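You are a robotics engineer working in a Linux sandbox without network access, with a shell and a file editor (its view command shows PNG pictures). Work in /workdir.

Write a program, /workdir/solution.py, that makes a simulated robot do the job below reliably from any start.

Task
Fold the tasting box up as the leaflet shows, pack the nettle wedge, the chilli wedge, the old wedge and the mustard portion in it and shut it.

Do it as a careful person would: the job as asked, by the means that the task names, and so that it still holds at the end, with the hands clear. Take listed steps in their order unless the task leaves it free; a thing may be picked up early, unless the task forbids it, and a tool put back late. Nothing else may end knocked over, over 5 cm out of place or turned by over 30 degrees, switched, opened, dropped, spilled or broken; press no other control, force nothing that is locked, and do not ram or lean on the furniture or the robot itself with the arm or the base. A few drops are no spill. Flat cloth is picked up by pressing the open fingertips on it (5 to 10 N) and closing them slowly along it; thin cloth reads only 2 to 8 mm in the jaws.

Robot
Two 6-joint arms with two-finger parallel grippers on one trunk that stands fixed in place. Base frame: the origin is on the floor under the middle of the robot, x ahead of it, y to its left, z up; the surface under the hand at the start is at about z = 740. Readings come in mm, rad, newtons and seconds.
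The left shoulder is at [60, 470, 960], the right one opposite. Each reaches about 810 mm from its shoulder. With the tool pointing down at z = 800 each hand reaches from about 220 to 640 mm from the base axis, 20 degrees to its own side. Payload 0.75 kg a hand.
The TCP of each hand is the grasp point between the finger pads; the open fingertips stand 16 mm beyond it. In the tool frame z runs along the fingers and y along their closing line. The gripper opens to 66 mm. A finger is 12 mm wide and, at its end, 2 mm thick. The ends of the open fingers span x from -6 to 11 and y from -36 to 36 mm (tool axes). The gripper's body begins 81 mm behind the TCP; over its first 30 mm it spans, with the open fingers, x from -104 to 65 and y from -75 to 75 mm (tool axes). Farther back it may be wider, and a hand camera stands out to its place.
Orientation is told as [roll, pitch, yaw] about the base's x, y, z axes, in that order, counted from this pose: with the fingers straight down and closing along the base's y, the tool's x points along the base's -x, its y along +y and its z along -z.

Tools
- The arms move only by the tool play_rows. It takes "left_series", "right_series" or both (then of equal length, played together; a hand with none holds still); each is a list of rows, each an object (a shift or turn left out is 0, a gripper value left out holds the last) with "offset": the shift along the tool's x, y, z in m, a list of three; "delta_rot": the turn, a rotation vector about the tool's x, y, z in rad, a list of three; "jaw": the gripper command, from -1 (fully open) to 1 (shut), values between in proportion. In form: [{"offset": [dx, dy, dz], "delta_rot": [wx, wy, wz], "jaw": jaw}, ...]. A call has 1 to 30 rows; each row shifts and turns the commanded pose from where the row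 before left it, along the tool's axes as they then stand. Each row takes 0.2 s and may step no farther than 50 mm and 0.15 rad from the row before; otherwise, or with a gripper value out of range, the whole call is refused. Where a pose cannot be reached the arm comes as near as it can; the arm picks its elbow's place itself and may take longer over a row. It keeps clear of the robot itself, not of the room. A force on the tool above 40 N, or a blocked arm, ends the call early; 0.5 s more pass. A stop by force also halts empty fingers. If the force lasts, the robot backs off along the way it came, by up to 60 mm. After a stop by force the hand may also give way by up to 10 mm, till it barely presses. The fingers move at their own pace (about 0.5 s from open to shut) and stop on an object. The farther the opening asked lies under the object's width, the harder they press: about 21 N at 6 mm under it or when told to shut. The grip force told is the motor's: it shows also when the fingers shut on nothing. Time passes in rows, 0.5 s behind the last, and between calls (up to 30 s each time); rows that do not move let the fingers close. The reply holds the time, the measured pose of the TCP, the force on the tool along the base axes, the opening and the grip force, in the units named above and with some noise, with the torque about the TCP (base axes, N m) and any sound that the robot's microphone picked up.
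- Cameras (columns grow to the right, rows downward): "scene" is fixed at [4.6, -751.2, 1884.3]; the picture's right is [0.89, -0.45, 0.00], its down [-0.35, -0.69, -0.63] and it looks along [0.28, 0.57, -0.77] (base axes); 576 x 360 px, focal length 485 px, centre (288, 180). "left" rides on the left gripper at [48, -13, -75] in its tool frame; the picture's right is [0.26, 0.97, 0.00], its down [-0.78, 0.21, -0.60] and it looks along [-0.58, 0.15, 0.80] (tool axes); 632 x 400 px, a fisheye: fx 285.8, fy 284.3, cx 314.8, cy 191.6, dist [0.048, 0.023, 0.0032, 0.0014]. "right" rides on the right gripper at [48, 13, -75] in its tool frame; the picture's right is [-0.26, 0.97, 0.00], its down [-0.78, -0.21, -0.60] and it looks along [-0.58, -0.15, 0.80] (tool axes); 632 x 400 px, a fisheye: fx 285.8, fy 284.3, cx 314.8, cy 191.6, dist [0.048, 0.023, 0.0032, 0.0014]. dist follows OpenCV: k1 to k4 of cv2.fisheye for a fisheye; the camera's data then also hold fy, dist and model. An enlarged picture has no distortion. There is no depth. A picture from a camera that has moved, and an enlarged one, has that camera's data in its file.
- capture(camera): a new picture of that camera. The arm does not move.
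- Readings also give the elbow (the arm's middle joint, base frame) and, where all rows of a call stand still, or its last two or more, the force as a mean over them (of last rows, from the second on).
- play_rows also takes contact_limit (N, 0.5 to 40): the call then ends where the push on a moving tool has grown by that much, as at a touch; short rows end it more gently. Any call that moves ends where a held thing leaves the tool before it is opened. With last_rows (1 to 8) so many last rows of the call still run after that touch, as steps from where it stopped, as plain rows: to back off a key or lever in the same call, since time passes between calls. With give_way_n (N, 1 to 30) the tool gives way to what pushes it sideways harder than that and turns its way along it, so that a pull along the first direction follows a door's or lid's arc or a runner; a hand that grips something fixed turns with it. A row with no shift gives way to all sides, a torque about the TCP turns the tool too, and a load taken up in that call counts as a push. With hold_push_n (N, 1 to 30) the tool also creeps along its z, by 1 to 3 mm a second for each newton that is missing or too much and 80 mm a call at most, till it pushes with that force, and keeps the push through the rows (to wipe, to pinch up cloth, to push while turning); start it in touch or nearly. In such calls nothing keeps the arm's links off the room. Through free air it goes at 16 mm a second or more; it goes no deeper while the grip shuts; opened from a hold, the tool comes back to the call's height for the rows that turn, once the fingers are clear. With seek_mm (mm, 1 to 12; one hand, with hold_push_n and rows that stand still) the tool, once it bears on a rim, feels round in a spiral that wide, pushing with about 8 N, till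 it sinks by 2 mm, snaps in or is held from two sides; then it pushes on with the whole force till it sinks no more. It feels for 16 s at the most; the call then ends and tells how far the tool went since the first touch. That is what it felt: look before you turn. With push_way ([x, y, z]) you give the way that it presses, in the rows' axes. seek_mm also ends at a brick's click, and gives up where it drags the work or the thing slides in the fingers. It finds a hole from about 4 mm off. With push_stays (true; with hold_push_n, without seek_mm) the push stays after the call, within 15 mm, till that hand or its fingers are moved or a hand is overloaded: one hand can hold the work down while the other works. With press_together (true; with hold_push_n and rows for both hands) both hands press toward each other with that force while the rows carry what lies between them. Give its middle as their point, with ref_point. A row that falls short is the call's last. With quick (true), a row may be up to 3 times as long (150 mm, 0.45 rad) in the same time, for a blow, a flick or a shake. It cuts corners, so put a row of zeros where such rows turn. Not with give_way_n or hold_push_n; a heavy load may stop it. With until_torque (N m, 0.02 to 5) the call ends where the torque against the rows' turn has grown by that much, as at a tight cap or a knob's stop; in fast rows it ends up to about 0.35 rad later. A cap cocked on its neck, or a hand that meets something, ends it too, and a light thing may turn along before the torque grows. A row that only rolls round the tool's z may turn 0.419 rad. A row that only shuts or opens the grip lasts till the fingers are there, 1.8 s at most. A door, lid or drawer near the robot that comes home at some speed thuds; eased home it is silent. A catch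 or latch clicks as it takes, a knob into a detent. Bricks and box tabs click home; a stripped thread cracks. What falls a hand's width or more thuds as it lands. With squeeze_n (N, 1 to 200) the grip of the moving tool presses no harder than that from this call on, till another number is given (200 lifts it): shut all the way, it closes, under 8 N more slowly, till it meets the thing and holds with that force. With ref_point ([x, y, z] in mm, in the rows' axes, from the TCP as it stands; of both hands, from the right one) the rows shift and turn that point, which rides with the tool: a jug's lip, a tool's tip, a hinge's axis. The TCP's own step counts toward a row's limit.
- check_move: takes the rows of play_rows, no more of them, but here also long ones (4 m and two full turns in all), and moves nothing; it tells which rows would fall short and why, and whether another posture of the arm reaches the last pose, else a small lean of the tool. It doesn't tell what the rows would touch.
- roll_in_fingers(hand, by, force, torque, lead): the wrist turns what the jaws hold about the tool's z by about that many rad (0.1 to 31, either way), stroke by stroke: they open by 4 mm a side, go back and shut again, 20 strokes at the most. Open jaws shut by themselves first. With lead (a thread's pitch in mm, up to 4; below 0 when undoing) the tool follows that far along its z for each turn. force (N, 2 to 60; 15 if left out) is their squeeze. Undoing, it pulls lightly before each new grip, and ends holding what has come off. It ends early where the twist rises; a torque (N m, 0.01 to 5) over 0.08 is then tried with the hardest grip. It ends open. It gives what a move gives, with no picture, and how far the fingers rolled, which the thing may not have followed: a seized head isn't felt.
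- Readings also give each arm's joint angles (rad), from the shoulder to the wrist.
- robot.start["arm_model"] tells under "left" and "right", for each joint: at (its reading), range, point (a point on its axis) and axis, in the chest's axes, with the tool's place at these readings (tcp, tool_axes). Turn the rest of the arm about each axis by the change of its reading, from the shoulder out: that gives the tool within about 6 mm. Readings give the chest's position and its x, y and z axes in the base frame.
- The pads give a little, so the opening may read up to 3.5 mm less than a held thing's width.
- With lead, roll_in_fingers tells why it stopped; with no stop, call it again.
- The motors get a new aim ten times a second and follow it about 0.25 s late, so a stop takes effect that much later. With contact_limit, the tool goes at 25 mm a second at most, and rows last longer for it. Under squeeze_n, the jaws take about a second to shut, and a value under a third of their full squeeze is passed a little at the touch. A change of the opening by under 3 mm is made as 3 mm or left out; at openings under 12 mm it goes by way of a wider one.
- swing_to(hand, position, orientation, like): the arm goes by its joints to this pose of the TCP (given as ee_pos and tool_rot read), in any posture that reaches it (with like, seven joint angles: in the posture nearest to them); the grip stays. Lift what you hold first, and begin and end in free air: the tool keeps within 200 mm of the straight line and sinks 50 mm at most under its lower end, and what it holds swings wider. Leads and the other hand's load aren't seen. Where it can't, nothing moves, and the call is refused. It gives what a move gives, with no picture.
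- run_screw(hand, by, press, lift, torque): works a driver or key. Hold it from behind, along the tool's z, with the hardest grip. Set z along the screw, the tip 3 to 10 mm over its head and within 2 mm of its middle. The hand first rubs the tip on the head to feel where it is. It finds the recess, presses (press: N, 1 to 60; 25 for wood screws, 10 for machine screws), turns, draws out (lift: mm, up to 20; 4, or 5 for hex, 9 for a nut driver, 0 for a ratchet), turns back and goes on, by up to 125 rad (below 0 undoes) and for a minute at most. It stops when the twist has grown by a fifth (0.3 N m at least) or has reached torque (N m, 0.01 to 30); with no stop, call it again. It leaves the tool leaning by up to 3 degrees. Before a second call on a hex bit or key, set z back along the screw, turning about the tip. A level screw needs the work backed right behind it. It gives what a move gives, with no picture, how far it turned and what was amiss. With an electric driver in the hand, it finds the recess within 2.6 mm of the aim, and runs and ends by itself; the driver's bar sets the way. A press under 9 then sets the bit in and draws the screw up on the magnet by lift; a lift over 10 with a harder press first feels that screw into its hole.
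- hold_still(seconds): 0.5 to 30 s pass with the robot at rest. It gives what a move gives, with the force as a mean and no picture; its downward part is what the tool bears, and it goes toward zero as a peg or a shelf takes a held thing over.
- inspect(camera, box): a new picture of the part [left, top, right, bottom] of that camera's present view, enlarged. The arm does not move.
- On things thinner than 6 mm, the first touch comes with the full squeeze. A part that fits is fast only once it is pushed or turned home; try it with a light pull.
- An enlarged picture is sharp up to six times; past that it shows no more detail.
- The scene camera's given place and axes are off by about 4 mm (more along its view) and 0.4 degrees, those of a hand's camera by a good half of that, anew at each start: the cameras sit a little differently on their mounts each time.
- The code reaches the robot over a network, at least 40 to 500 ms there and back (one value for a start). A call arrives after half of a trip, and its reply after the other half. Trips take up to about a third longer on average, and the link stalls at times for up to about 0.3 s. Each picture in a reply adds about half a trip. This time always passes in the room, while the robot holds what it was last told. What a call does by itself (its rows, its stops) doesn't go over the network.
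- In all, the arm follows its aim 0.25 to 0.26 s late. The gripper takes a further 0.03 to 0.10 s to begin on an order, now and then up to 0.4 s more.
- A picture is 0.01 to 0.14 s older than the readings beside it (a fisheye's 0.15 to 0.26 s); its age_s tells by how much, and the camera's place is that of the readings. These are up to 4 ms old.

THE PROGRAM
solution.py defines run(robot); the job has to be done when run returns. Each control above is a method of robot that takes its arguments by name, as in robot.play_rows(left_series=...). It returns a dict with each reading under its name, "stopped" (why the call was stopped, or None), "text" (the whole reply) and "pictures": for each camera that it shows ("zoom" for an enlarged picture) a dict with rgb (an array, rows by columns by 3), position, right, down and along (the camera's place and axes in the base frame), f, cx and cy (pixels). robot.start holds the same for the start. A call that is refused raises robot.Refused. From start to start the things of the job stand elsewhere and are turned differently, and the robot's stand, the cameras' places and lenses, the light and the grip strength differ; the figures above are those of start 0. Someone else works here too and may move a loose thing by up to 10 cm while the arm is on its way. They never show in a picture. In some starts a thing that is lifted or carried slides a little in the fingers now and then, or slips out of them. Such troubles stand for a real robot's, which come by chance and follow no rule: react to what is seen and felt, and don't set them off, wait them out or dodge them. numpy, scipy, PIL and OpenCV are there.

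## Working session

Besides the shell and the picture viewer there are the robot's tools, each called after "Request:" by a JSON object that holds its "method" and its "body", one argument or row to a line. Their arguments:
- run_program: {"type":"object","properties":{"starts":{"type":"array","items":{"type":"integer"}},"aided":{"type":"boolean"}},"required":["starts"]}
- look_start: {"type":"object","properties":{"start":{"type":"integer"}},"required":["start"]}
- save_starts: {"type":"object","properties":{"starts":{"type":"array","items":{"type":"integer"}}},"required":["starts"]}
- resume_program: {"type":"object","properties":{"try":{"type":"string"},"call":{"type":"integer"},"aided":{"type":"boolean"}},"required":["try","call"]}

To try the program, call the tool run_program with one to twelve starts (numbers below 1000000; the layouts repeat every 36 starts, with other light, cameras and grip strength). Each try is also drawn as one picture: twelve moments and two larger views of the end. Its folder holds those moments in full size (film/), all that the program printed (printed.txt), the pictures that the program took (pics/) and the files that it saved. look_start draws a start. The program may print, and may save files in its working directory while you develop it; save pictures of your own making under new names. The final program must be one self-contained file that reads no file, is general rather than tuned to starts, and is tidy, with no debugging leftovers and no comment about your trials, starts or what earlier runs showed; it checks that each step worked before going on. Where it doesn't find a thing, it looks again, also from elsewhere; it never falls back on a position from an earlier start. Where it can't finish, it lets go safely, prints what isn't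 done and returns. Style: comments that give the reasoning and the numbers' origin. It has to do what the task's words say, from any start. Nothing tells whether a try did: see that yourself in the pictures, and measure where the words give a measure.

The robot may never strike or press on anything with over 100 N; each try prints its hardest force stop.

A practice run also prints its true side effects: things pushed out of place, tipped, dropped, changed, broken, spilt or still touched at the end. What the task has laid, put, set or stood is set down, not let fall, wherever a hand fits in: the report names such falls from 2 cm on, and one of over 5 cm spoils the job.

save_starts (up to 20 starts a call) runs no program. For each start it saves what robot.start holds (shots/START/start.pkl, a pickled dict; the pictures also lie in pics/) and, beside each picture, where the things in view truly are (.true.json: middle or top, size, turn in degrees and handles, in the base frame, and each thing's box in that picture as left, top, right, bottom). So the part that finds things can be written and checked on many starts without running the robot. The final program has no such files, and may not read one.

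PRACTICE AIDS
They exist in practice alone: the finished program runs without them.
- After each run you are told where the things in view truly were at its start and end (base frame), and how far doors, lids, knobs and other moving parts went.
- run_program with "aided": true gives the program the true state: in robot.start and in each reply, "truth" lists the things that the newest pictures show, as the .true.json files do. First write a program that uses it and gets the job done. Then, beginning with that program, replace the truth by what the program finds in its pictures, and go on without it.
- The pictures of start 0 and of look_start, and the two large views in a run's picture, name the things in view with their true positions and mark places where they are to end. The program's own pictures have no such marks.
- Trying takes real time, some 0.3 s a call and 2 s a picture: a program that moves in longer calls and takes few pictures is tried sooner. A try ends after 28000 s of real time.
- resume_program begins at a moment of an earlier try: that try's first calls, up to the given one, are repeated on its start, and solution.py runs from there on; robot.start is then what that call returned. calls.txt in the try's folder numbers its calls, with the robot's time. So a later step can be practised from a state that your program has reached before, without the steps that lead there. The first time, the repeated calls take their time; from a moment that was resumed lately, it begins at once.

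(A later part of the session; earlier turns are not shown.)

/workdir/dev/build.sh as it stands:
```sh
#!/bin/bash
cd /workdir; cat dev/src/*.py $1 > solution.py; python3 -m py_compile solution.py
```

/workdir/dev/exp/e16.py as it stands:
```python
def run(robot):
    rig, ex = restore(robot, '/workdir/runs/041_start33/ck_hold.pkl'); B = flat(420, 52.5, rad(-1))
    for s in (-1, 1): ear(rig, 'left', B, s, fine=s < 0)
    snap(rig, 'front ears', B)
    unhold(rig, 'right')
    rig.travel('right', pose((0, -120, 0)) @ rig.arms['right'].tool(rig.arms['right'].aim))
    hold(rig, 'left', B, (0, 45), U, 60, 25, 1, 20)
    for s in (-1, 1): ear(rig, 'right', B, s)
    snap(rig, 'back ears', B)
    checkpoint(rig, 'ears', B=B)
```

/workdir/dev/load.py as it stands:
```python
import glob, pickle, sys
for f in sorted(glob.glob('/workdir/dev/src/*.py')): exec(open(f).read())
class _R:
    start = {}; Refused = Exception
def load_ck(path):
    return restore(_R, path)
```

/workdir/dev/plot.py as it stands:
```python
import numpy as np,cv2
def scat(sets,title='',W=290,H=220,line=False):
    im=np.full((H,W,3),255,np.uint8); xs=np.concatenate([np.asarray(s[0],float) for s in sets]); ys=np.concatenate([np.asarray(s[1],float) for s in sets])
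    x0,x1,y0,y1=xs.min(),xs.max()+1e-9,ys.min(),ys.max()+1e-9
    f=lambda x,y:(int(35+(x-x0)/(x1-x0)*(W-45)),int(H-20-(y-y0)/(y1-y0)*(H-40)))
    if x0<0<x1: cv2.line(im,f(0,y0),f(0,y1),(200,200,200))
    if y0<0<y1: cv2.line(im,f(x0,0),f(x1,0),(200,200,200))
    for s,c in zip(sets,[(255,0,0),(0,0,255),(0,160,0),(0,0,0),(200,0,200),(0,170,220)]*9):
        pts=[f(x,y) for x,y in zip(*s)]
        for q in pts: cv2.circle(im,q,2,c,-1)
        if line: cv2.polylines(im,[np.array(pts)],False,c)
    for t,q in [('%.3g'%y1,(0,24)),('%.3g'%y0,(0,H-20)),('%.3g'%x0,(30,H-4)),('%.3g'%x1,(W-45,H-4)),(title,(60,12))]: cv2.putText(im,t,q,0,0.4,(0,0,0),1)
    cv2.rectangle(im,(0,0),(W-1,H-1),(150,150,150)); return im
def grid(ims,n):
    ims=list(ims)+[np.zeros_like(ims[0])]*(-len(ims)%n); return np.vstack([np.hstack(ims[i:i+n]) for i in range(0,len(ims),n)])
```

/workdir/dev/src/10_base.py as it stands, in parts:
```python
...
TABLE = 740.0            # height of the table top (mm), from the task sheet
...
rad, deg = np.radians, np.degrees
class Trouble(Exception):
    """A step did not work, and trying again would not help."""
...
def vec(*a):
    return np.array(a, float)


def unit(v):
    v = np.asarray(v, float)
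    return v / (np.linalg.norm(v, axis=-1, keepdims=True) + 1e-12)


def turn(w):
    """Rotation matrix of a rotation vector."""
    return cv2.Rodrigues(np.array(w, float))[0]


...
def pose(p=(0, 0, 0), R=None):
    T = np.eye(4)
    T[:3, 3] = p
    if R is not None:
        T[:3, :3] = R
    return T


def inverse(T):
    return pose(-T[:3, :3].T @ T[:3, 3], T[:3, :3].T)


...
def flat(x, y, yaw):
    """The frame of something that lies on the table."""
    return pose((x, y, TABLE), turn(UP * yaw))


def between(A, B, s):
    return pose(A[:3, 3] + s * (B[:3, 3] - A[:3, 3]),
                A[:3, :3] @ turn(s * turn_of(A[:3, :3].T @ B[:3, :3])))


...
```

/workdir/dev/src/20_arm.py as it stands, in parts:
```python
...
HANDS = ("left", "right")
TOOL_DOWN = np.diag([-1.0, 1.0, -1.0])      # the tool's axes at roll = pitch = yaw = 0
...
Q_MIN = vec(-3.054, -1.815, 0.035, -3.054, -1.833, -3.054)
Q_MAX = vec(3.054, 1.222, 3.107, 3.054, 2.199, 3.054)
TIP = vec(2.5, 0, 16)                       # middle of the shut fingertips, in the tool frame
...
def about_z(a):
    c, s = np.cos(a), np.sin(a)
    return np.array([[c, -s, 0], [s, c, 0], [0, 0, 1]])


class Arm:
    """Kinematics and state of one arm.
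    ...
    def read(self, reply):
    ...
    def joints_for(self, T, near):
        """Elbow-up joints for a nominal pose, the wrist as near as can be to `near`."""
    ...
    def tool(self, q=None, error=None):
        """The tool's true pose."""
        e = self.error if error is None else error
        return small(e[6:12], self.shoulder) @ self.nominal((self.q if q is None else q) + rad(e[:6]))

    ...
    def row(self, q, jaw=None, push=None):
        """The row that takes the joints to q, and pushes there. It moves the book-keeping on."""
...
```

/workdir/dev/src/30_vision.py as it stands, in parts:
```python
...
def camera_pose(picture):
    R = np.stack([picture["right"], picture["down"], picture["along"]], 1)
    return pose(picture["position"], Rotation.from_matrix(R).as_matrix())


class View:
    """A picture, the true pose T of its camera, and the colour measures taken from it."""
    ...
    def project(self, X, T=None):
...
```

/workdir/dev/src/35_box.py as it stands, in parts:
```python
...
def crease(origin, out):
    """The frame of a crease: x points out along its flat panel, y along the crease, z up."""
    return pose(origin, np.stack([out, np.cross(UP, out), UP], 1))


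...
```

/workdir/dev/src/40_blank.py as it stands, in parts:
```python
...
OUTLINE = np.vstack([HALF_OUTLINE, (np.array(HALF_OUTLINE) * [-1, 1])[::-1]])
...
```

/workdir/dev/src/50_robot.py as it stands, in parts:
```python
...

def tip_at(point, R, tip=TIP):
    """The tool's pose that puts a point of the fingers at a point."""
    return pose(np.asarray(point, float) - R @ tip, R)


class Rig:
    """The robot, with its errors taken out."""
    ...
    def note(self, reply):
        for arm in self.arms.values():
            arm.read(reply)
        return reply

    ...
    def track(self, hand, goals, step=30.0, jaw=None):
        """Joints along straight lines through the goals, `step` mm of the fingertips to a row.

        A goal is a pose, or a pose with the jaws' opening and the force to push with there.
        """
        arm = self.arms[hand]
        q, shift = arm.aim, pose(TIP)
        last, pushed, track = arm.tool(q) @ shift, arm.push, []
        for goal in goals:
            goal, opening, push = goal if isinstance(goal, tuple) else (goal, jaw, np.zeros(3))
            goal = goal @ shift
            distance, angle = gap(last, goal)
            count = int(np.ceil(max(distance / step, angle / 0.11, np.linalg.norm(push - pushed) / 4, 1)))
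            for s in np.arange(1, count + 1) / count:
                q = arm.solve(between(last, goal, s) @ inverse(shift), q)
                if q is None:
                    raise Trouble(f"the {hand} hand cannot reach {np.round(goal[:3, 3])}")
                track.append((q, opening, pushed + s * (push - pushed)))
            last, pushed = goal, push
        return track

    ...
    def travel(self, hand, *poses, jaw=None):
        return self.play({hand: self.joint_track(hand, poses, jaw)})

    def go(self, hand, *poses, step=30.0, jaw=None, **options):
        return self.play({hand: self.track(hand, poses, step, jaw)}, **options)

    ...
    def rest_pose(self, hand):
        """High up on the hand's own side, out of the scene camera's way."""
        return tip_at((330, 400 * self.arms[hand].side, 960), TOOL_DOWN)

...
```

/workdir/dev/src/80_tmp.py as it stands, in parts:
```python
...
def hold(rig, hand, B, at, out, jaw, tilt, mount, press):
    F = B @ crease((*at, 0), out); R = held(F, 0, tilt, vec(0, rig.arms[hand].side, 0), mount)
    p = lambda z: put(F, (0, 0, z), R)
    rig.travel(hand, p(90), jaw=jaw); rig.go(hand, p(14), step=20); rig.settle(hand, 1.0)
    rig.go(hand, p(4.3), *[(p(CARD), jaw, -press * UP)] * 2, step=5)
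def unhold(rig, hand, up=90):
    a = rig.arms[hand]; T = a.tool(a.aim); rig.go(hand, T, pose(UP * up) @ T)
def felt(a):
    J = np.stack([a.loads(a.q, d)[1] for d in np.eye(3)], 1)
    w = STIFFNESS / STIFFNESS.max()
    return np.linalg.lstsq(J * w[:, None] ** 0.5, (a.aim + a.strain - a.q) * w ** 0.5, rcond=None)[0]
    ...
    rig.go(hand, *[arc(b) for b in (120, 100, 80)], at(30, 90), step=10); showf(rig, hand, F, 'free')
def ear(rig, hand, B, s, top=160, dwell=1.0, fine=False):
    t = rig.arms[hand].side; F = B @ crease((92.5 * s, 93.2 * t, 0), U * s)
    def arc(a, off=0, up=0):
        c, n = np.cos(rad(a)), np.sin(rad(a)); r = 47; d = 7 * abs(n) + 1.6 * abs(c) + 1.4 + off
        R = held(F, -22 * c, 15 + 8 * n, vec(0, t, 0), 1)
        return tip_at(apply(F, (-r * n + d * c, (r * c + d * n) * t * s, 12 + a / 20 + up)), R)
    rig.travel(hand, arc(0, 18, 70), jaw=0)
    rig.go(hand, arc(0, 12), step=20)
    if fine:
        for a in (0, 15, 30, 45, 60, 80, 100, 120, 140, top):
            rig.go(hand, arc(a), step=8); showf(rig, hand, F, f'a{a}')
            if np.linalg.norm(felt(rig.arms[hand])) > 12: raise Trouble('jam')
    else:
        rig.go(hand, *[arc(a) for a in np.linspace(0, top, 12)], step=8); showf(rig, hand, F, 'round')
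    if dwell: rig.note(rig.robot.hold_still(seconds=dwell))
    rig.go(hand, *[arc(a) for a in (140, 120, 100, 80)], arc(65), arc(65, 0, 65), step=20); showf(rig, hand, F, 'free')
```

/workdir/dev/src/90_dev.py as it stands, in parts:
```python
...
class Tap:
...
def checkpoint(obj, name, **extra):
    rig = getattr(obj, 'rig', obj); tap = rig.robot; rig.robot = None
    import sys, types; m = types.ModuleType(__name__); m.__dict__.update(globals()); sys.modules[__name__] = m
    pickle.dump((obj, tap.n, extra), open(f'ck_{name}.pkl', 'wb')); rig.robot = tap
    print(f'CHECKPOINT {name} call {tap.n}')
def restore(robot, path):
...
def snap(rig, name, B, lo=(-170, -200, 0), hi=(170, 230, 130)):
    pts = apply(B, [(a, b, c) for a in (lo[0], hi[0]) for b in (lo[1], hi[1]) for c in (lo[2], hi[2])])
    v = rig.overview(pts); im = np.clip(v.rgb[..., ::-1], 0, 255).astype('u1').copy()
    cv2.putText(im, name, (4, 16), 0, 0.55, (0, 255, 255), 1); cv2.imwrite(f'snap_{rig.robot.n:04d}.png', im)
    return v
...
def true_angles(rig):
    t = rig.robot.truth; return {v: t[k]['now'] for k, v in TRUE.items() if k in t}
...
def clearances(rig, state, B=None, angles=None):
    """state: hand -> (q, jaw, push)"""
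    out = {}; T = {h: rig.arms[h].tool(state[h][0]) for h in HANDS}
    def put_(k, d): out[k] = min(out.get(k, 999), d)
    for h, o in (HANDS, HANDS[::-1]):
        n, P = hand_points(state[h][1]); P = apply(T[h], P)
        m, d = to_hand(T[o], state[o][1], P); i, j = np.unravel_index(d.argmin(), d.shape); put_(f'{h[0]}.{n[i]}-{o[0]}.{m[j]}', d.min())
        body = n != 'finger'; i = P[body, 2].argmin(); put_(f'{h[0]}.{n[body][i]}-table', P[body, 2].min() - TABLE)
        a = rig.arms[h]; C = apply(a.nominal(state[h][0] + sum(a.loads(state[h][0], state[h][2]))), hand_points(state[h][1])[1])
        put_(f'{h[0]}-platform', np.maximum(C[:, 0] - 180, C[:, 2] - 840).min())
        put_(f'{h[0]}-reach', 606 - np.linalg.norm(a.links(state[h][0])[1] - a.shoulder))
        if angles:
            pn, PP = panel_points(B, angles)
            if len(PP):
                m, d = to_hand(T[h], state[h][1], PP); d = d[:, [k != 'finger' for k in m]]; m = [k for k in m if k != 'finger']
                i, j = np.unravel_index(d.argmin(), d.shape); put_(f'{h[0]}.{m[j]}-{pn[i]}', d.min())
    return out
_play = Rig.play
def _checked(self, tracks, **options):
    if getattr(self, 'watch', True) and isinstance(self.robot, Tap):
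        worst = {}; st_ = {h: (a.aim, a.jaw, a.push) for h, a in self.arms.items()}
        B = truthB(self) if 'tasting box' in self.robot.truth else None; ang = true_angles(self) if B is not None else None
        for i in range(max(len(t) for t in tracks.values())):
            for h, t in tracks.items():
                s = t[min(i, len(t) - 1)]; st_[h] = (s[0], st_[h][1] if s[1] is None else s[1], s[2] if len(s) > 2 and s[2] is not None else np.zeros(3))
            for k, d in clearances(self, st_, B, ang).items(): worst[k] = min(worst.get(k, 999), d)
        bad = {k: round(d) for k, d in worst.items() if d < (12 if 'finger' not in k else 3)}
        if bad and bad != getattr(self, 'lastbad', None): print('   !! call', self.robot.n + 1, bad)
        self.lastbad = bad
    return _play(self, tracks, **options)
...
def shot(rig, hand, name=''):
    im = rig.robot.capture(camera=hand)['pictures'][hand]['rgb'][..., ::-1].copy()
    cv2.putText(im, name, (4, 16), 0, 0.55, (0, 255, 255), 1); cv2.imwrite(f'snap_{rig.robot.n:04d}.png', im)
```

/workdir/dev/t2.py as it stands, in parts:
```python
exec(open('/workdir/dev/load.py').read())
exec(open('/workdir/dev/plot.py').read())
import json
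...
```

Request:
{"method": "resume_program", "body": {
  "try": "041_start33",
  "call": 196,
  "aided": true
}}

```text
start 33: the program crashed; ended at 317 s after 2 calls; force stops 0; side effects: wj box is still touched; picture: runs/042_start33/film.png
truly, at the start (base frame, mm): tasting box middle [382.0, 36.0, 741.0], turned 179.0 degrees; nettle wedge middle [610.0, 443.0, 752.0], turned -72.0 degrees; tasting box inside top [381.0, 34.0, 743.0], turned 179.0 degrees; chilli wedge middle [277.0, 322.0, 752.0], turned -84.0 degrees; old wedge middle [648.0, -295.0, 752.0], turned 108.0 degrees; mustard portion middle [619.0, -426.0, 752.0], turned 146.0 degrees; tasting box wall top middle [385.0, 189.0, 741.0], turned to -0.0 degrees (shut 90.0, open 0.0); tasting box inner wall middle [386.0, 218.0, 741.0], turned to -0.0 degrees (shut 90.0, open 0.0); tasting box front wall middle [385.0, 159.0, 741.0], turned to -0.0 degrees (shut 90.0, open 0.0); tasting box right front ear middle [267.0, 161.0, 741.0], turned to -0.0 degrees (shut 90.0, open 0.0); tasting box left front ear middle [503.0, 156.0, 741.0], turned to -0.0 degrees (shut 90.0, open 0.0); tasting box right side middle [263.0, 39.0, 741.0], turned to 0.0 degrees (shut 90.0, open 0.0); tasting box left side middle [500.0, 33.0, 741.0], turned to 0.0 degrees (shut 90.0, open 0.0); tasting box right back ear middle [261.0, -84.0, 741.0], turned to 0.0 degrees (shut 90.0, open 0.0); tasting box back wall middle [378.0, -87.0, 741.0], turned to -0.0 degrees (shut 90.0, open 0.0); tasting box right lid wing middle [268.0, -206.0, 741.0], turned to 0.0 degrees (shut 90.0, open 0.0)
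truly, at the end (base frame, mm): tasting box middle [419.0, 50.0, 741.0], turned 179.0 degrees; nettle wedge middle [610.0, 443.0, 752.0], turned -72.0 degrees; tasting box inside top [419.0, 49.0, 743.0], turned 179.0 degrees; chilli wedge middle [277.0, 322.0, 752.0], turned -84.0 degrees; old wedge middle [648.0, -295.0, 752.0], turned 108.0 degrees; mustard portion middle [619.0, -426.0, 752.0], turned 146.0 degrees; tasting box back wall middle [417.0, -73.0, 741.0], turned to 0.0 degrees (shut 90.0, open 0.0); tasting box right front ear middle [325.0, 174.0, 768.0], turned to -0.6 degrees (shut 90.0, open 0.0); tasting box left side middle [514.0, 49.0, 768.0], turned to 83.0 degrees (shut 90.0, open 0.0); tasting box right side middle [324.0, 52.0, 768.0], turned to 82.8 degrees (shut 90.0, open 0.0); tasting box left back ear middle [512.0, -74.0, 768.0], turned to -0.6 degrees (shut 90.0, open 0.0); tasting box right back ear middle [322.0, -71.0, 768.0], turned to -0.6 degrees (shut 90.0, open 0.0); tasting box wall top middle [421.0, 203.0, 742.0], turned to 0.0 degrees (shut 90.0, open 0.0); tasting box front wall middle [421.0, 174.0, 742.0], turned to 0.0 degrees (shut 90.0, open 0.0); tasting box inner wall middle [421.0, 233.0, 742.0], turned to -0.0 degrees (shut 90.0, open 0.0); tasting box lid middle [415.0, -191.0, 741.0], turned to -0.0 degrees (shut 90.0, open 0.0)
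truly, parts that move: tasting box wall top turns from 90 (shut) to 0 (open) degrees: -0 at the start, -0 to -0 on the way, 0 at the end; tasting box inner wall turns from 90 (shut) to 0 (open) degrees: -0 at the start, -0 to -0 on the way, -0 at the end; tasting box front wall turns from 90 (shut) to 0 (open) degrees: -0 at the start, -0 to -0 on the way, 0 at the end; tasting box right front ear turns from 90 (shut) to 0 (open) degrees: -0 at the start, -0.6 to -0 on the way, -0.6 at the end; tasting box left front ear turns from 90 (shut) to 0 (open) degrees: -0 at the start, -0.6 to -0 on the way, -0.6 at the end; tasting box right side turns from 90 (shut) to 0 (open) degrees: 0 at the start, 0 to 82.8 on the way, 82.8 at the end; tasting box left side turns from 90 (shut) to 0 (open) degrees: 0 at the start, 0 to 83 on the way, 83 at the end; tasting box right back ear turns from 90 (shut) to 0 (open) degrees: 0 at the start, -0.6 to 0 on the way, -0.6 at the end
Traceback (most recent call last):
  File "solution.py", line 896, in run
    for s in (-1, 1): ear(rig, 'left', B, s, fine=s < 0)
                      ~~~^^^^^^^^^^^^^^^^^^^^^^^^^^^^^^^
  File "solution.py", line 781, in ear
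    rig.go(hand, arc(0, 12), step=20)
    ~~~~~~^^^^^^^^^^^^^^^^^^^^^^^^^^^
  File "solution.py", line 592, in go
    return self.play({hand: self.track(hand, poses, step, jaw)}, **options)
                            ~~~~~~~~~~^^^^^^^^^^^^^^^^^^^^^^^^
  File "solution.py", line 568, in track
    raise Trouble(f"the {hand} hand cannot reach {np.round(goal[:3, 3])}")
<run_path>.Trouble: the left hand cannot reach [315. 195. 752.]
```

```bash
cd /workdir/dev; cat > dry.py <<'EOF'
"""python3 dev/dry.py dev/exp/eN.py : runs the experiment's motions without the robot"""
import sys
exec(open('/workdir/dev/load.py').read())
LIM = {}
def _dry(self, tracks, **o):
    for h, t in tracks.items():
        a = self.arms[h]
        for s in t:
            r = a.row(*s)
            if np.linalg.norm(r['offset']) > 0.05 or np.linalg.norm(r['delta_rot']) > 0.15: print('ROW TOO LONG', h, np.round(r['offset'], 3), np.round(r['delta_rot'], 3))
            lo, hi = LIM.get(h, (s[0], s[0])); LIM[h] = (np.minimum(lo, s[0]), np.maximum(hi, s[0]))
        a.q = a.aim; a.width = a.jaw
    self.robot.n += 1; self.robot.rows = getattr(self.robot, '__dict__', {}).get('rows', 0) + max(map(len, tracks.values()))
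    return {}
_play = _dry
Rig.note = lambda s, r: r
Tap.hold_still = lambda s, **k: {}
showf = snap = shot = checkpoint = lambda *a, **k: None
relocate = lambda rig, B, hand: B
_solve = Arm.solve
def solve(self, T, near=None):
    q = _solve(self, T, near)
    if q is None:
        q2 = self.joints_for(T, near); print('   no solution', self.name, np.round(T[:3, 3]), None if q2 is None else np.round(deg(q2)))
    return q
Arm.solve = solve
exec(open(sys.argv[1]).read())
try: run(_R)
finally:
    for h, (lo, hi) in LIM.items(): print(h, np.round(deg(lo)), np.round(deg(hi)))
EOF
cd ..; python3 dev/dry.py dev/exp/e16.py 2>&1 | tail -12
```

```text
   no solution left [305. 201. 818.] [ -51.   10.  136.   38.   11. -173.]
left [ -53.    7.  133.  -58.   14. -167.] [-26.   7. 135.  33.  40. 107.]
Traceback (most recent call last):
  File "/workdir/dev/dry.py", line 28, in <module>
    try: run(_R)
         ~~~^^^^
  File "<string>", line 3, in run
  File "<string>", line 90, in ear
  File "<string>", line 101, in go
  File "<string>", line 77, in track
Trouble: the left hand cannot reach [315. 195. 752.]
```

```bash
cd /workdir/dev; cat > leaf.py <<'EOF'
exec(open('/workdir/dev/load.py').read()); exec(open('/workdir/dev/plot.py').read())
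ims=[]
for n in range(36):
    s=pickle.load(open(f'/workdir/shots/{n}/start.pkl','rb')); p=s['pictures']['scene']; v=View(p,camera_pose(p))
    x,y=np.meshgrid(np.arange(900,140,-5.),np.arange(700,-700,-5.),indexing='ij'); X=np.stack([x,y,x*0+740],-1); px=v.project(X).astype('f4')
    im=cv2.remap(p['rgb'][...,::-1].copy(),px[...,0],px[...,1],cv2.INTER_LINEAR)
    o=OUTLINE+(412,60); cv2.polylines(im,[np.c_[(700-o[:,1])/5,(900-o[:,0])/5].astype('i4')],True,(0,0,255))
    for xx in (600,700): cv2.line(im,(90,(900-xx)//5),(190,(900-xx)//5),(255,0,0))
    cv2.putText(im,str(n),(2,14),0,0.5,(0,255,255),1); ims.append(im)
cv2.imwrite('v.png',grid(ims,6))
EOF
python3 leaf.py
```

```text
(no output)
```

View /workdir/dev/v.png

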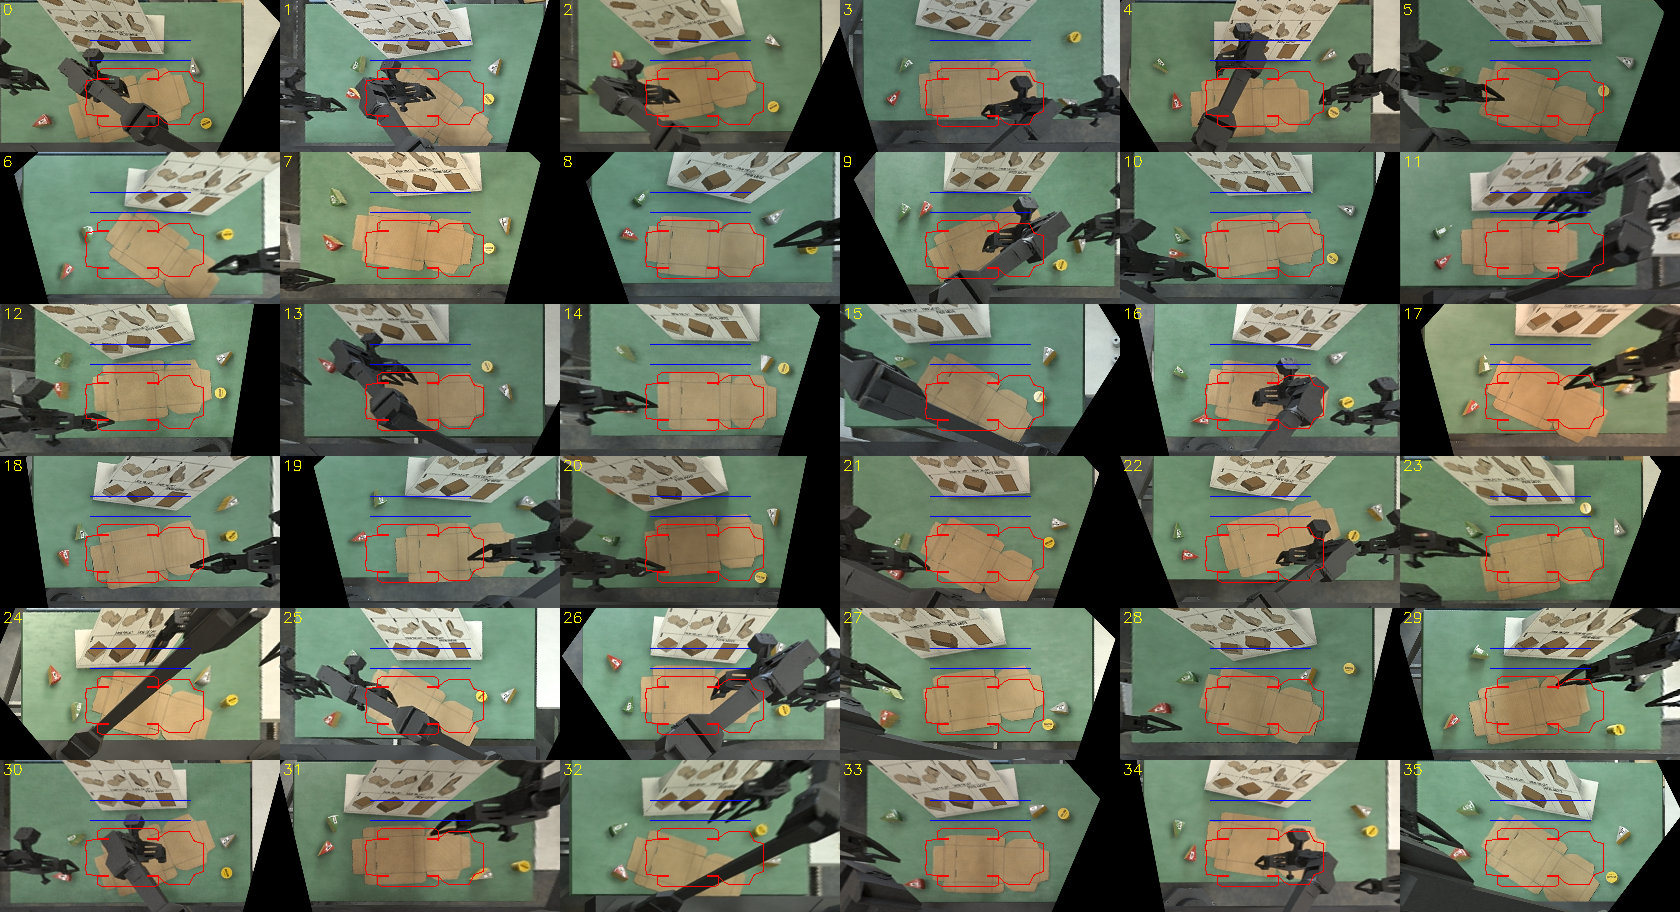

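```bash
cd /workdir/dev; python3 - <<'EOF'
import cv2,numpy as np
a=[cv2.resize(cv2.imread(f'/workdir/shots/{n}/pics/000_scene.png'),None,fx=1.5,fy=1.5,interpolation=cv2.INTER_CUBIC) for n in (6,12)]
cv2.imwrite('v.png',np.hstack(a))
EOF
```

```text
(no output)
```

View /workdir/dev/v.png

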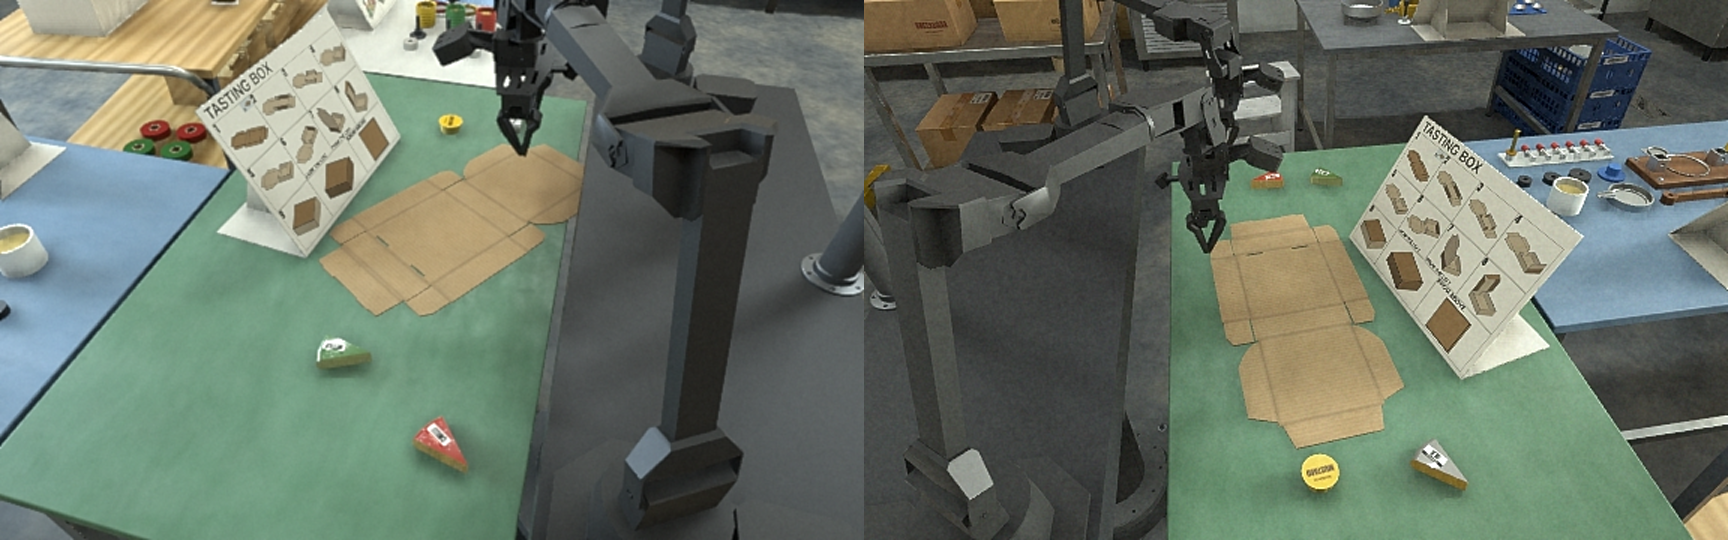

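```bash
cd /workdir/dev; python3 - <<'EOF'
exec(open('/workdir/dev/load.py').read())
for n,b,t in ((12,[(324,158),(398,250)],[(373.3,77.3),(479.3,157.3)]),(6,np.array([(307,255),(400,138)])/1.5,np.array([(196,108),(326,10)])/1.5)):
    p=pickle.load(open(f'/workdir/shots/{n}/start.pkl','rb'))['pictures']['scene']; T=camera_pose(p); o=T[:3,3]
    ray=lambda q: T[:3,:3]@vec((q[0]-p['cx'])/p['f'],(q[1]-p['cy'])/p['f'],1)
    P=[o+ray(q)*(743-o[2])/ray(q)[2] for q in b]; e=unit(P[1]-P[0]); print(P,np.linalg.norm(P[1]-P[0]))
    for A,q in zip(P,t):
        X=o+ray(q)*((A-o)@e)/(ray(q)@e); d=X-A; print(d,np.linalg.norm(d),deg(np.arctan2(np.hypot(*d[:2]),d[2])))
EOF
```

```text
[array([626.7, 130.1, 743. ]), array([ 727.1, -268.2,  743. ])] 410.7598653460509
[140.6  35.4 259.6] 297.36829971610945 29.1726930812806
[150.9  38.  252.5] 296.6030465801923 31.6506874065837
[array([630. ,  77.2, 743. ]), array([ 580.8, -329.1,  743. ])] 409.2204227119662
[151.1 -18.3 260.8] 301.9356780533301 30.26213581381802
[149.9 -18.1 260.7] 301.28932680645346 30.07950695838852
```

```bash
cd /workdir/dev
python3 - <<'EOF'
s=open('src/50_robot.py').read()
s=s.replace('''                q = arm.solve(between(last, goal, s) @ inverse(shift), q)
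                if q is None:
                    raise Trouble(f"the {hand} hand cannot reach {np.round(goal[:3, 3])}")
                track.append((q, opening, pushed + s * (push - pushed)))
''','''                before, q = q, arm.solve(between(last, goal, s) @ inverse(shift), q)
                if q is None:
                    raise Trouble(f"the {hand} hand cannot reach {np.round(goal[:3, 3])}")
                # With the wrist nearly straight, a short step can be a long way for its joints.
                parts = int(np.abs(q - before).max() / 0.2) + 1
                track += [(before + (q - before) * (i + 1) / parts, opening, pushed + s * (push - pushed))
                          for i in range(parts)]
''')
s=s.replace('''def tip_at(''','''def hand_axes(lean=(0, 0), roll=0.0):
    """The tool's axes, with its body leaning toward x and y by so many degrees. At a roll of 0
    the jaws close along y and the bulky camera mount sticks out toward x; at 90, toward y."""
    return turn(rad([-lean[1], lean[0], 0])) @ about_z(rad(roll)) @ TOOL_DOWN


def tip_at(''')
open('src/50_robot.py','w').write(s)
s=open('src/90_dev.py').read()
s=s.replace("        put_(f'{h[0]}-reach'","""        d = (590 + 0.577 * (P[:, 2] - TABLE) - P[:, 0]) * 0.866 + 999 * (np.abs(P[:, 1]) > 340); put_(f'{h[0]}.{n[d.argmin()]}-leaflet', d.min())
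        q = state[h][0]; m = deg(np.minimum(q - Q_MIN, Q_MAX - q)); put_(f'{h[0]}-q{m.argmin() + 1}', m.min()); put_(f'{h[0]}-singular', abs(deg(q[4])))
        put_(f'{h[0]}-reach'""")
s=s.replace("ang = true_angles(self) if B is not None else None","ang = true_angles(self) if B is not None else None\n        if B is None: B, ang = getattr(self, 'devB', None), getattr(self, 'devang', None)")
s=s.replace("        bad = {k","        for k, d in worst.items(): WORST[k] = min(WORST.get(k, 999), d)\n        bad = {k").replace("_play = Rig.play","WORST = {}\n_play = Rig.play")
s=s.replace("if bad and bad != getattr","if bad and not getattr(self, 'mute', False) and bad != getattr")
open('src/90_dev.py','w').write(s)
s=open('src/80_tmp.py').read(); s=s[:s.index('def ear(')]
s+='''def ear(rig, hand, B, s, roll, top=160, dwell=1.0, fine=False):
    t = rig.arms[hand].side; F = B @ crease((92.5 * s, 93.2 * t, 0), U * s)
    def arc(a, off=0, up=0):
        c, n = np.cos(rad(a)), np.sin(rad(a)); r = 47; N = vec(s * c, t * n, 0)
        R = hand_axes(21 * N, roll); d = 7 * abs(R[:, 0] @ N) + 1.6 * abs(R[:, 1] @ N) + 1.4 + off
        return B @ tip_at(vec(s * (92.5 - r * n), t * (93.2 + r * c), 12 + a / 20 + up) + d * N, R)
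    rig.travel(hand, arc(0, 18, 70), jaw=0)
    rig.go(hand, arc(0, 12), step=20)
    if fine:
        for a in (0, 15, 30, 45, 60, 80, 100, 120, 140, top):
            rig.go(hand, arc(a), step=8); showf(rig, hand, F, f'a{a}')
            if np.linalg.norm(felt(rig.arms[hand])) > 12: raise Trouble('jam')
    else:
        rig.go(hand, *[arc(a) for a in np.linspace(0, top, 12)], step=8); showf(rig, hand, F, 'round')
    if dwell: rig.note(rig.robot.hold_still(seconds=dwell))
    rig.go(hand, *[arc(a) for a in (140, 120, 100, 80)], arc(65), arc(65, 0, 65), step=20); showf(rig, hand, F, 'free')
'''
open('src/80_tmp.py','w').write(s)
EOF
cat > exp/d1.py <<'EOF'
def run(robot):
  for hand in HANDS:
   for s in (-1, 1):
    for roll in range(-180, 180, 45):
        rig, ex = restore(robot, '/workdir/runs/041_start33/ck_hold.pkl'); B = flat(410, 60, 0); rig.mute = True; rig.watch = False
        o = 'left' if hand == 'right' else 'right'; t = rig.arms[hand].side
        rig.travel(hand, rig.rest_pose(hand))
        hold(rig, o, B, (0, -45 * t), U, 60, 25, 1, 20); WORST.clear(); rig.watch = True
        rig.devB, rig.devang = B, {'near side': 83, 'far side': 83}
        try: n = rig.robot.rows; ear(rig, hand, B, s, roll); print(hand, s, roll, rig.robot.rows - n, {k: round(v) for k, v in sorted(WORST.items(), key=lambda a: a[1]) if v < 35 and 'ear' not in k})
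        except Trouble as e: print(hand, s, roll, e)
EOF
cd ..; python3 dev/dry.py dev/exp/d1.py 2>&1 | grep -v "no solution" | cut -c1-220
```

```text
ROW TOO LONG right [ 0.1  0.  -0.1] [-0.1  0.1 -0. ]
left -1 -180 76 {'l-platform': -26, 'l-q6': 5, 'l.rail-r.cam': 7, 'r.cam-l.rail': 7, 'l-singular': 9, 'r-q2': 17, 'l-q2': 28}
ROW TOO LONG right [ 0.1  0.  -0.1] [-0.1  0.1 -0. ]
left -1 -135 68 {'l-platform': -17, 'l-singular': 10, 'r.cam-l.rail': 12, 'l.rail-r.cam': 12, 'r-q2': 17, 'l-q2': 27}
ROW TOO LONG right [ 0.1  0.  -0.1] [-0.1  0.1 -0. ]
left -1 -90 62 {'l.mount-r.cam': -5, 'r.cam-l.mount': -5, 'l-platform': 9, 'l-singular': 9, 'r-q2': 17, 'l-q2': 27}
ROW TOO LONG right [ 0.1  0.  -0.1] [-0.1  0.1 -0. ]
left -1 -45 55 {'r.cam-l.mount': -6, 'l.mount-r.cam': 0, 'l-singular': 9, 'l-platform': 12, 'r-q2': 17, 'l-q2': 27}
ROW TOO LONG right [ 0.1  0.  -0.1] [-0.1  0.1 -0. ]
left -1 0 55 {'r.cam-l.rail': 7, 'l.rail-r.cam': 7, 'l-singular': 9, 'l-platform': 16, 'r-q2': 17, 'l-q2': 27, 'l.mount-far side': 30}
ROW TOO LONG right [ 0.1  0.  -0.1] [-0.1  0.1 -0. ]
left -1 45 59 {'l-singular': 10, 'l-platform': 14, 'l.rail-r.cam': 16, 'r.cam-l.rail': 16, 'r-q2': 17, 'l-q2': 27, 'l-q6': 28}
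ROW TOO LONG right [ 0.1  0.  -0.1] [-0.1  0.1 -0. ]
left -1 90 the left hand cannot reach [291. 203. 837.]
ROW TOO LONG right [ 0.1  0.  -0.1] [-0.1  0.1 -0. ]
left -1 135 the left hand cannot reach [344. 193. 754.]
ROW TOO LONG right [ 0.1  0.  -0.1] [-0.1  0.1 -0. ]
left 1 -180 the left hand cannot reach [532. 200. 838.]
ROW TOO LONG right [ 0.1  0.  -0.1] [-0.1  0.1 -0. ]
left 1 -135 the left hand cannot reach [532. 198. 838.]
ROW TOO LONG right [ 0.1  0.  -0.1] [-0.1  0.1 -0. ]
left 1 -90 the left hand cannot reach [529. 198. 837.]
ROW TOO LONG right [ 0.1  0.  -0.1] [-0.1  0.1 -0. ]
left 1 -45 the left hand cannot reach [535. 198. 836.]
ROW TOO LONG right [ 0.1  0.  -0.1] [-0.1  0.1 -0. ]
left 1 0 the left hand cannot reach [537. 200. 836.]
ROW TOO LONG right [ 0.1  0.  -0.1] [-0.1  0.1 -0. ]
left 1 45 the left hand cannot reach [535. 202. 836.]
ROW TOO LONG right [ 0.1  0.  -0.1] [-0.1  0.1 -0. ]
left 1 90 the left hand cannot reach [529. 203. 837.]
ROW TOO LONG right [ 0.1  0.  -0.1] [-0.1  0.1 -0. ]
left 1 135 the left hand cannot reach [532. 202. 838.]
ROW TOO LONG right [ 0.   0.  -0.1] [-0.1  0.1 -0.1]
right -1 -180 71 {'r-platform': -24, 'r.rail-l.cam': 7, 'l.cam-r.rail': 7, 'r-q2': 10, 'r-singular': 23, 'l-q2': 30, 'r-q6': 30, 'r-reach': 32, 'l-singular': 33}
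ROW TOO LONG right [ 0.   0.  -0.1] [-0.1  0.1 -0.1]
right -1 -135 the right hand cannot reach [360. -55. 756.]
ROW TOO LONG right [ 0.   0.  -0.1] [-0.1  0.1 -0.1]
right -1 -90 the right hand cannot reach [291. -83. 837.]
ROW TOO LONG right [ 0.   0.  -0.1] [-0.1  0.1 -0.1]
right -1 -45 55 {'r-q2': 9, 'r.rail-l.cam': 16, 'l.cam-r.rail': 16, 'r-platform': 17, 'r-singular': 23, 'l-q2': 30, 'r-reach': 31, 'l-singular': 33}
ROW TOO LONG right [ 0.   0.  -0.1] [-0.1  0.1 -0.1]
right -1 0 55 {'l.cam-r.rail': 7, 'r.rail-l.cam': 7, 'r-q2': 9, 'r-platform': 18, 'r-singular': 23, 'r-reach': 29, 'r.mount-far side': 30, 'l-q2': 30, 'l-singular': 33}
ROW TOO LONG right [ 0.   0.  -0.1] [-0.1  0.1 -0.1]
right -1 45 55 {'l.cam-r.mount': -6, 'r.mount-l.cam': 0, 'r-q2': 9, 'r-platform': 15, 'r-singular': 23, 'r-reach': 29, 'l-q2': 30, 'l-singular': 33}
ROW TOO LONG right [ 0.   0.  -0.1] [-0.1  0.1 -0.1]
right -1 90 57 {'r.mount-l.cam': -5, 'l.cam-r.mount': -5, 'r-q2': 9, 'r-platform': 12, 'r-singular': 23, 'r-reach': 30, 'l-q2': 30, 'l-singular': 33}
ROW TOO LONG right [ 0.   0.  -0.1] [-0.1  0.1 -0.1]
right -1 135 64 {'r-platform': -17, 'r-q2': 9, 'l.cam-r.rail': 12, 'r.rail-l.cam': 12, 'r-singular': 23, 'l-q2': 30, 'r-reach': 31, 'l-singular': 33}
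ROW TOO LONG right [ 0.   0.  -0.1] [-0.1  0.1 -0.1]
right 1 -180 the right hand cannot reach [532. -80. 838.]
ROW TOO LONG right [ 0.   0.  -0.1] [-0.1  0.1 -0.1]
right 1 -135 the right hand cannot reach [532. -82. 838.]
ROW TOO LONG right [ 0.   0.  -0.1] [-0.1  0.1 -0.1]
right 1 -90 the right hand cannot reach [529. -83. 837.]
ROW TOO LONG right [ 0.   0.  -0.1] [-0.1  0.1 -0.1]
right 1 -45 the right hand cannot reach [535. -82. 836.]
ROW TOO LONG right [ 0.   0.  -0.1] [-0.1  0.1 -0.1]
right 1 0 the right hand cannot reach [537. -80. 836.]
ROW TOO LONG right [ 0.   0.  -0.1] [-0.1  0.1 -0.1]
right 1 45 the right hand cannot reach [535. -78. 836.]
ROW TOO LONG right [ 0.   0.  -0.1] [-0.1  0.1 -0.1]
right 1 90 the right hand cannot reach [529. -78. 837.]
ROW TOO LONG right [ 0.   0.  -0.1] [-0.1  0.1 -0.1]
right 1 135 the right hand cannot reach [532. -78. 838.]
left [ -62.  -12.   84.  -59.    9. -147.] [-16.  43. 132.  50.  72. 170.]
right [  16.  -12.   47.  -36.   23. -146.] [ 70.  61. 119.  21.  80. 139.]
```

```bash
cd /workdir/dev; python3 - <<'EOF'
s=open('src/80_tmp.py').read(); s=s[:s.index('def ear(')]
s+='''def ear(rig, hand, B, s, mount, top=160, dwell=1.0, fine=False, tilt=36, jaw=30):
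    t = rig.arms[hand].side; F = B @ crease((92.5 * s, 93.2 * t, 0), U * s)
    def arc(a, off=0, up=0):
        c, n = np.cos(rad(a)), np.sin(rad(a)); r = 47; N = vec(s * c, t * n, 0)
        lean = np.interp(a, (0, 90, 160), (7, 0, -17))
        R = turn(rad([0, lean * s, 0])) @ hand_axes((0, tilt * t), 90 * t * mount)
        d = 7 * abs(R[:, 0] @ N) + 2 * max(-c, 0) + 1.4 + off
        pad = TIP + (0, np.sign(R[0, 1] * s) * jaw / 2, 0)
        return B @ tip_at(vec(s * (92.5 - r * n), t * (93.2 + r * c), 13 + a / 20 + up) + d * N, R, pad)
    rig.travel(hand, arc(0, 17, 65), jaw=jaw)
    rig.go(hand, arc(0, 15), step=20)
    if fine:
        for a in (0, 15, 30, 45, 60, 80, 100, 120, 140, top):
            rig.go(hand, arc(a), step=8); showf(rig, hand, F, f'a{a}')
            if np.linalg.norm(felt(rig.arms[hand])) > 12: raise Trouble('jam')
    else:
        rig.go(hand, *[arc(a) for a in np.linspace(0, top, 12)], step=8); showf(rig, hand, F, 'round')
    if dwell: rig.note(rig.robot.hold_still(seconds=dwell))
    rig.go(hand, *[arc(a) for a in (140, 120, 100, 80)], arc(65), arc(65, 0, 60), step=20); showf(rig, hand, F, 'free')
'''
open('src/80_tmp.py','w').write(s)
s=open('exp/d1.py').read().replace('for roll in range(-180, 180, 45)','for roll in (1, -1)').replace('(0, -45 * t), U, 60, 25','(0, -50 * t), U, 60, 22').replace('jaw=30','jaw=40')
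open('exp/d1.py','w').write(s)
EOF
sed -i 's/tilt=36, jaw=30/tilt=36, jaw=36/' src/80_tmp.py
cd ..; python3 dev/dry.py dev/exp/d1.py 2>&1 | grep -v "ROW" | cut -c1-220
```

```text
left -1 1 54 {'r-q2': 17, 'l-singular': 26, 'l.mount-table': 27, 'l-q2': 31, 'r.rail-far side': 34}
left -1 -1 61 {'r-q2': 17, 'l-q6': 19, 'l-singular': 26, 'l-q2': 32, 'r.rail-far side': 34, 'l.fbase-table': 34}
left 1 1 53 {'r-q2': 17, 'l-singular': 21, 'l-q2': 24, 'l.mount-table': 27, 'r.rail-far side': 34}
left 1 -1 53 {'r-q2': 17, 'l-singular': 21, 'l-q2': 24, 'r.rail-far side': 34, 'l.fbase-table': 34}
right -1 1 54 {'r-singular': 19, 'r-q2': 21, 'r.mount-table': 27, 'l-q2': 30, 'l.rail-far side': 34, 'l-singular': 35}
right -1 -1 60 {'r-singular': 19, 'r-q2': 21, 'l-q2': 30, 'l.rail-far side': 34, 'r.fbase-table': 34, 'l-singular': 35}
right 1 1 53 {'r-q2': 16, 'r-singular': 21, 'r.mount-table': 27, 'l-q2': 30, 'l.rail-far side': 34, 'l-singular': 35}
right 1 -1 53 {'r-q2': 15, 'r-singular': 21, 'l-q2': 30, 'l.rail-far side': 34, 'r.fbase-table': 34, 'l-singular': 35}
left [ -41.  -12.   84. -101.   21. -116.] [-16.  46. 137.   3.  72. 156.]
right [  16.  -12.   65.   -4.   19. -131.] [ 50.  55. 120.  92.  73. 133.]
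```

```bash
cd /workdir/dev; cat > exp/e16.py <<'EOF'
def run(robot):
    rig, ex = restore(robot, '/workdir/runs/041_start33/ck_hold.pkl'); B = flat(420, 52.5, rad(-1))
    for s in (-1, 1): ear(rig, 'left', B, s, -1, fine=s < 0)
    snap(rig, 'front ears', B)
    unhold(rig, 'right')
    rig.travel('right', pose((0, -120, 0)) @ rig.arms['right'].tool(rig.arms['right'].aim))
    hold(rig, 'left', B, (0, 50), U, 60, 22, 1, 20)
    for s in (-1, 1): ear(rig, 'right', B, s, -1)
    snap(rig, 'back ears', B)
    checkpoint(rig, 'ears', B=B)
EOF
cd ..; python3 dev/dry.py dev/exp/e16.py 2>&1 | tail; dev/build.sh dev/exp/e16.py
```

```text
left [ -40.   10.   78.  -94.   22. -116.] [-19.  49. 133. -21.  61. 151.]
right [  30.   20.   66.   16.   19. -131.] [ 49.  55. 119.  90.  60. 130.]
```

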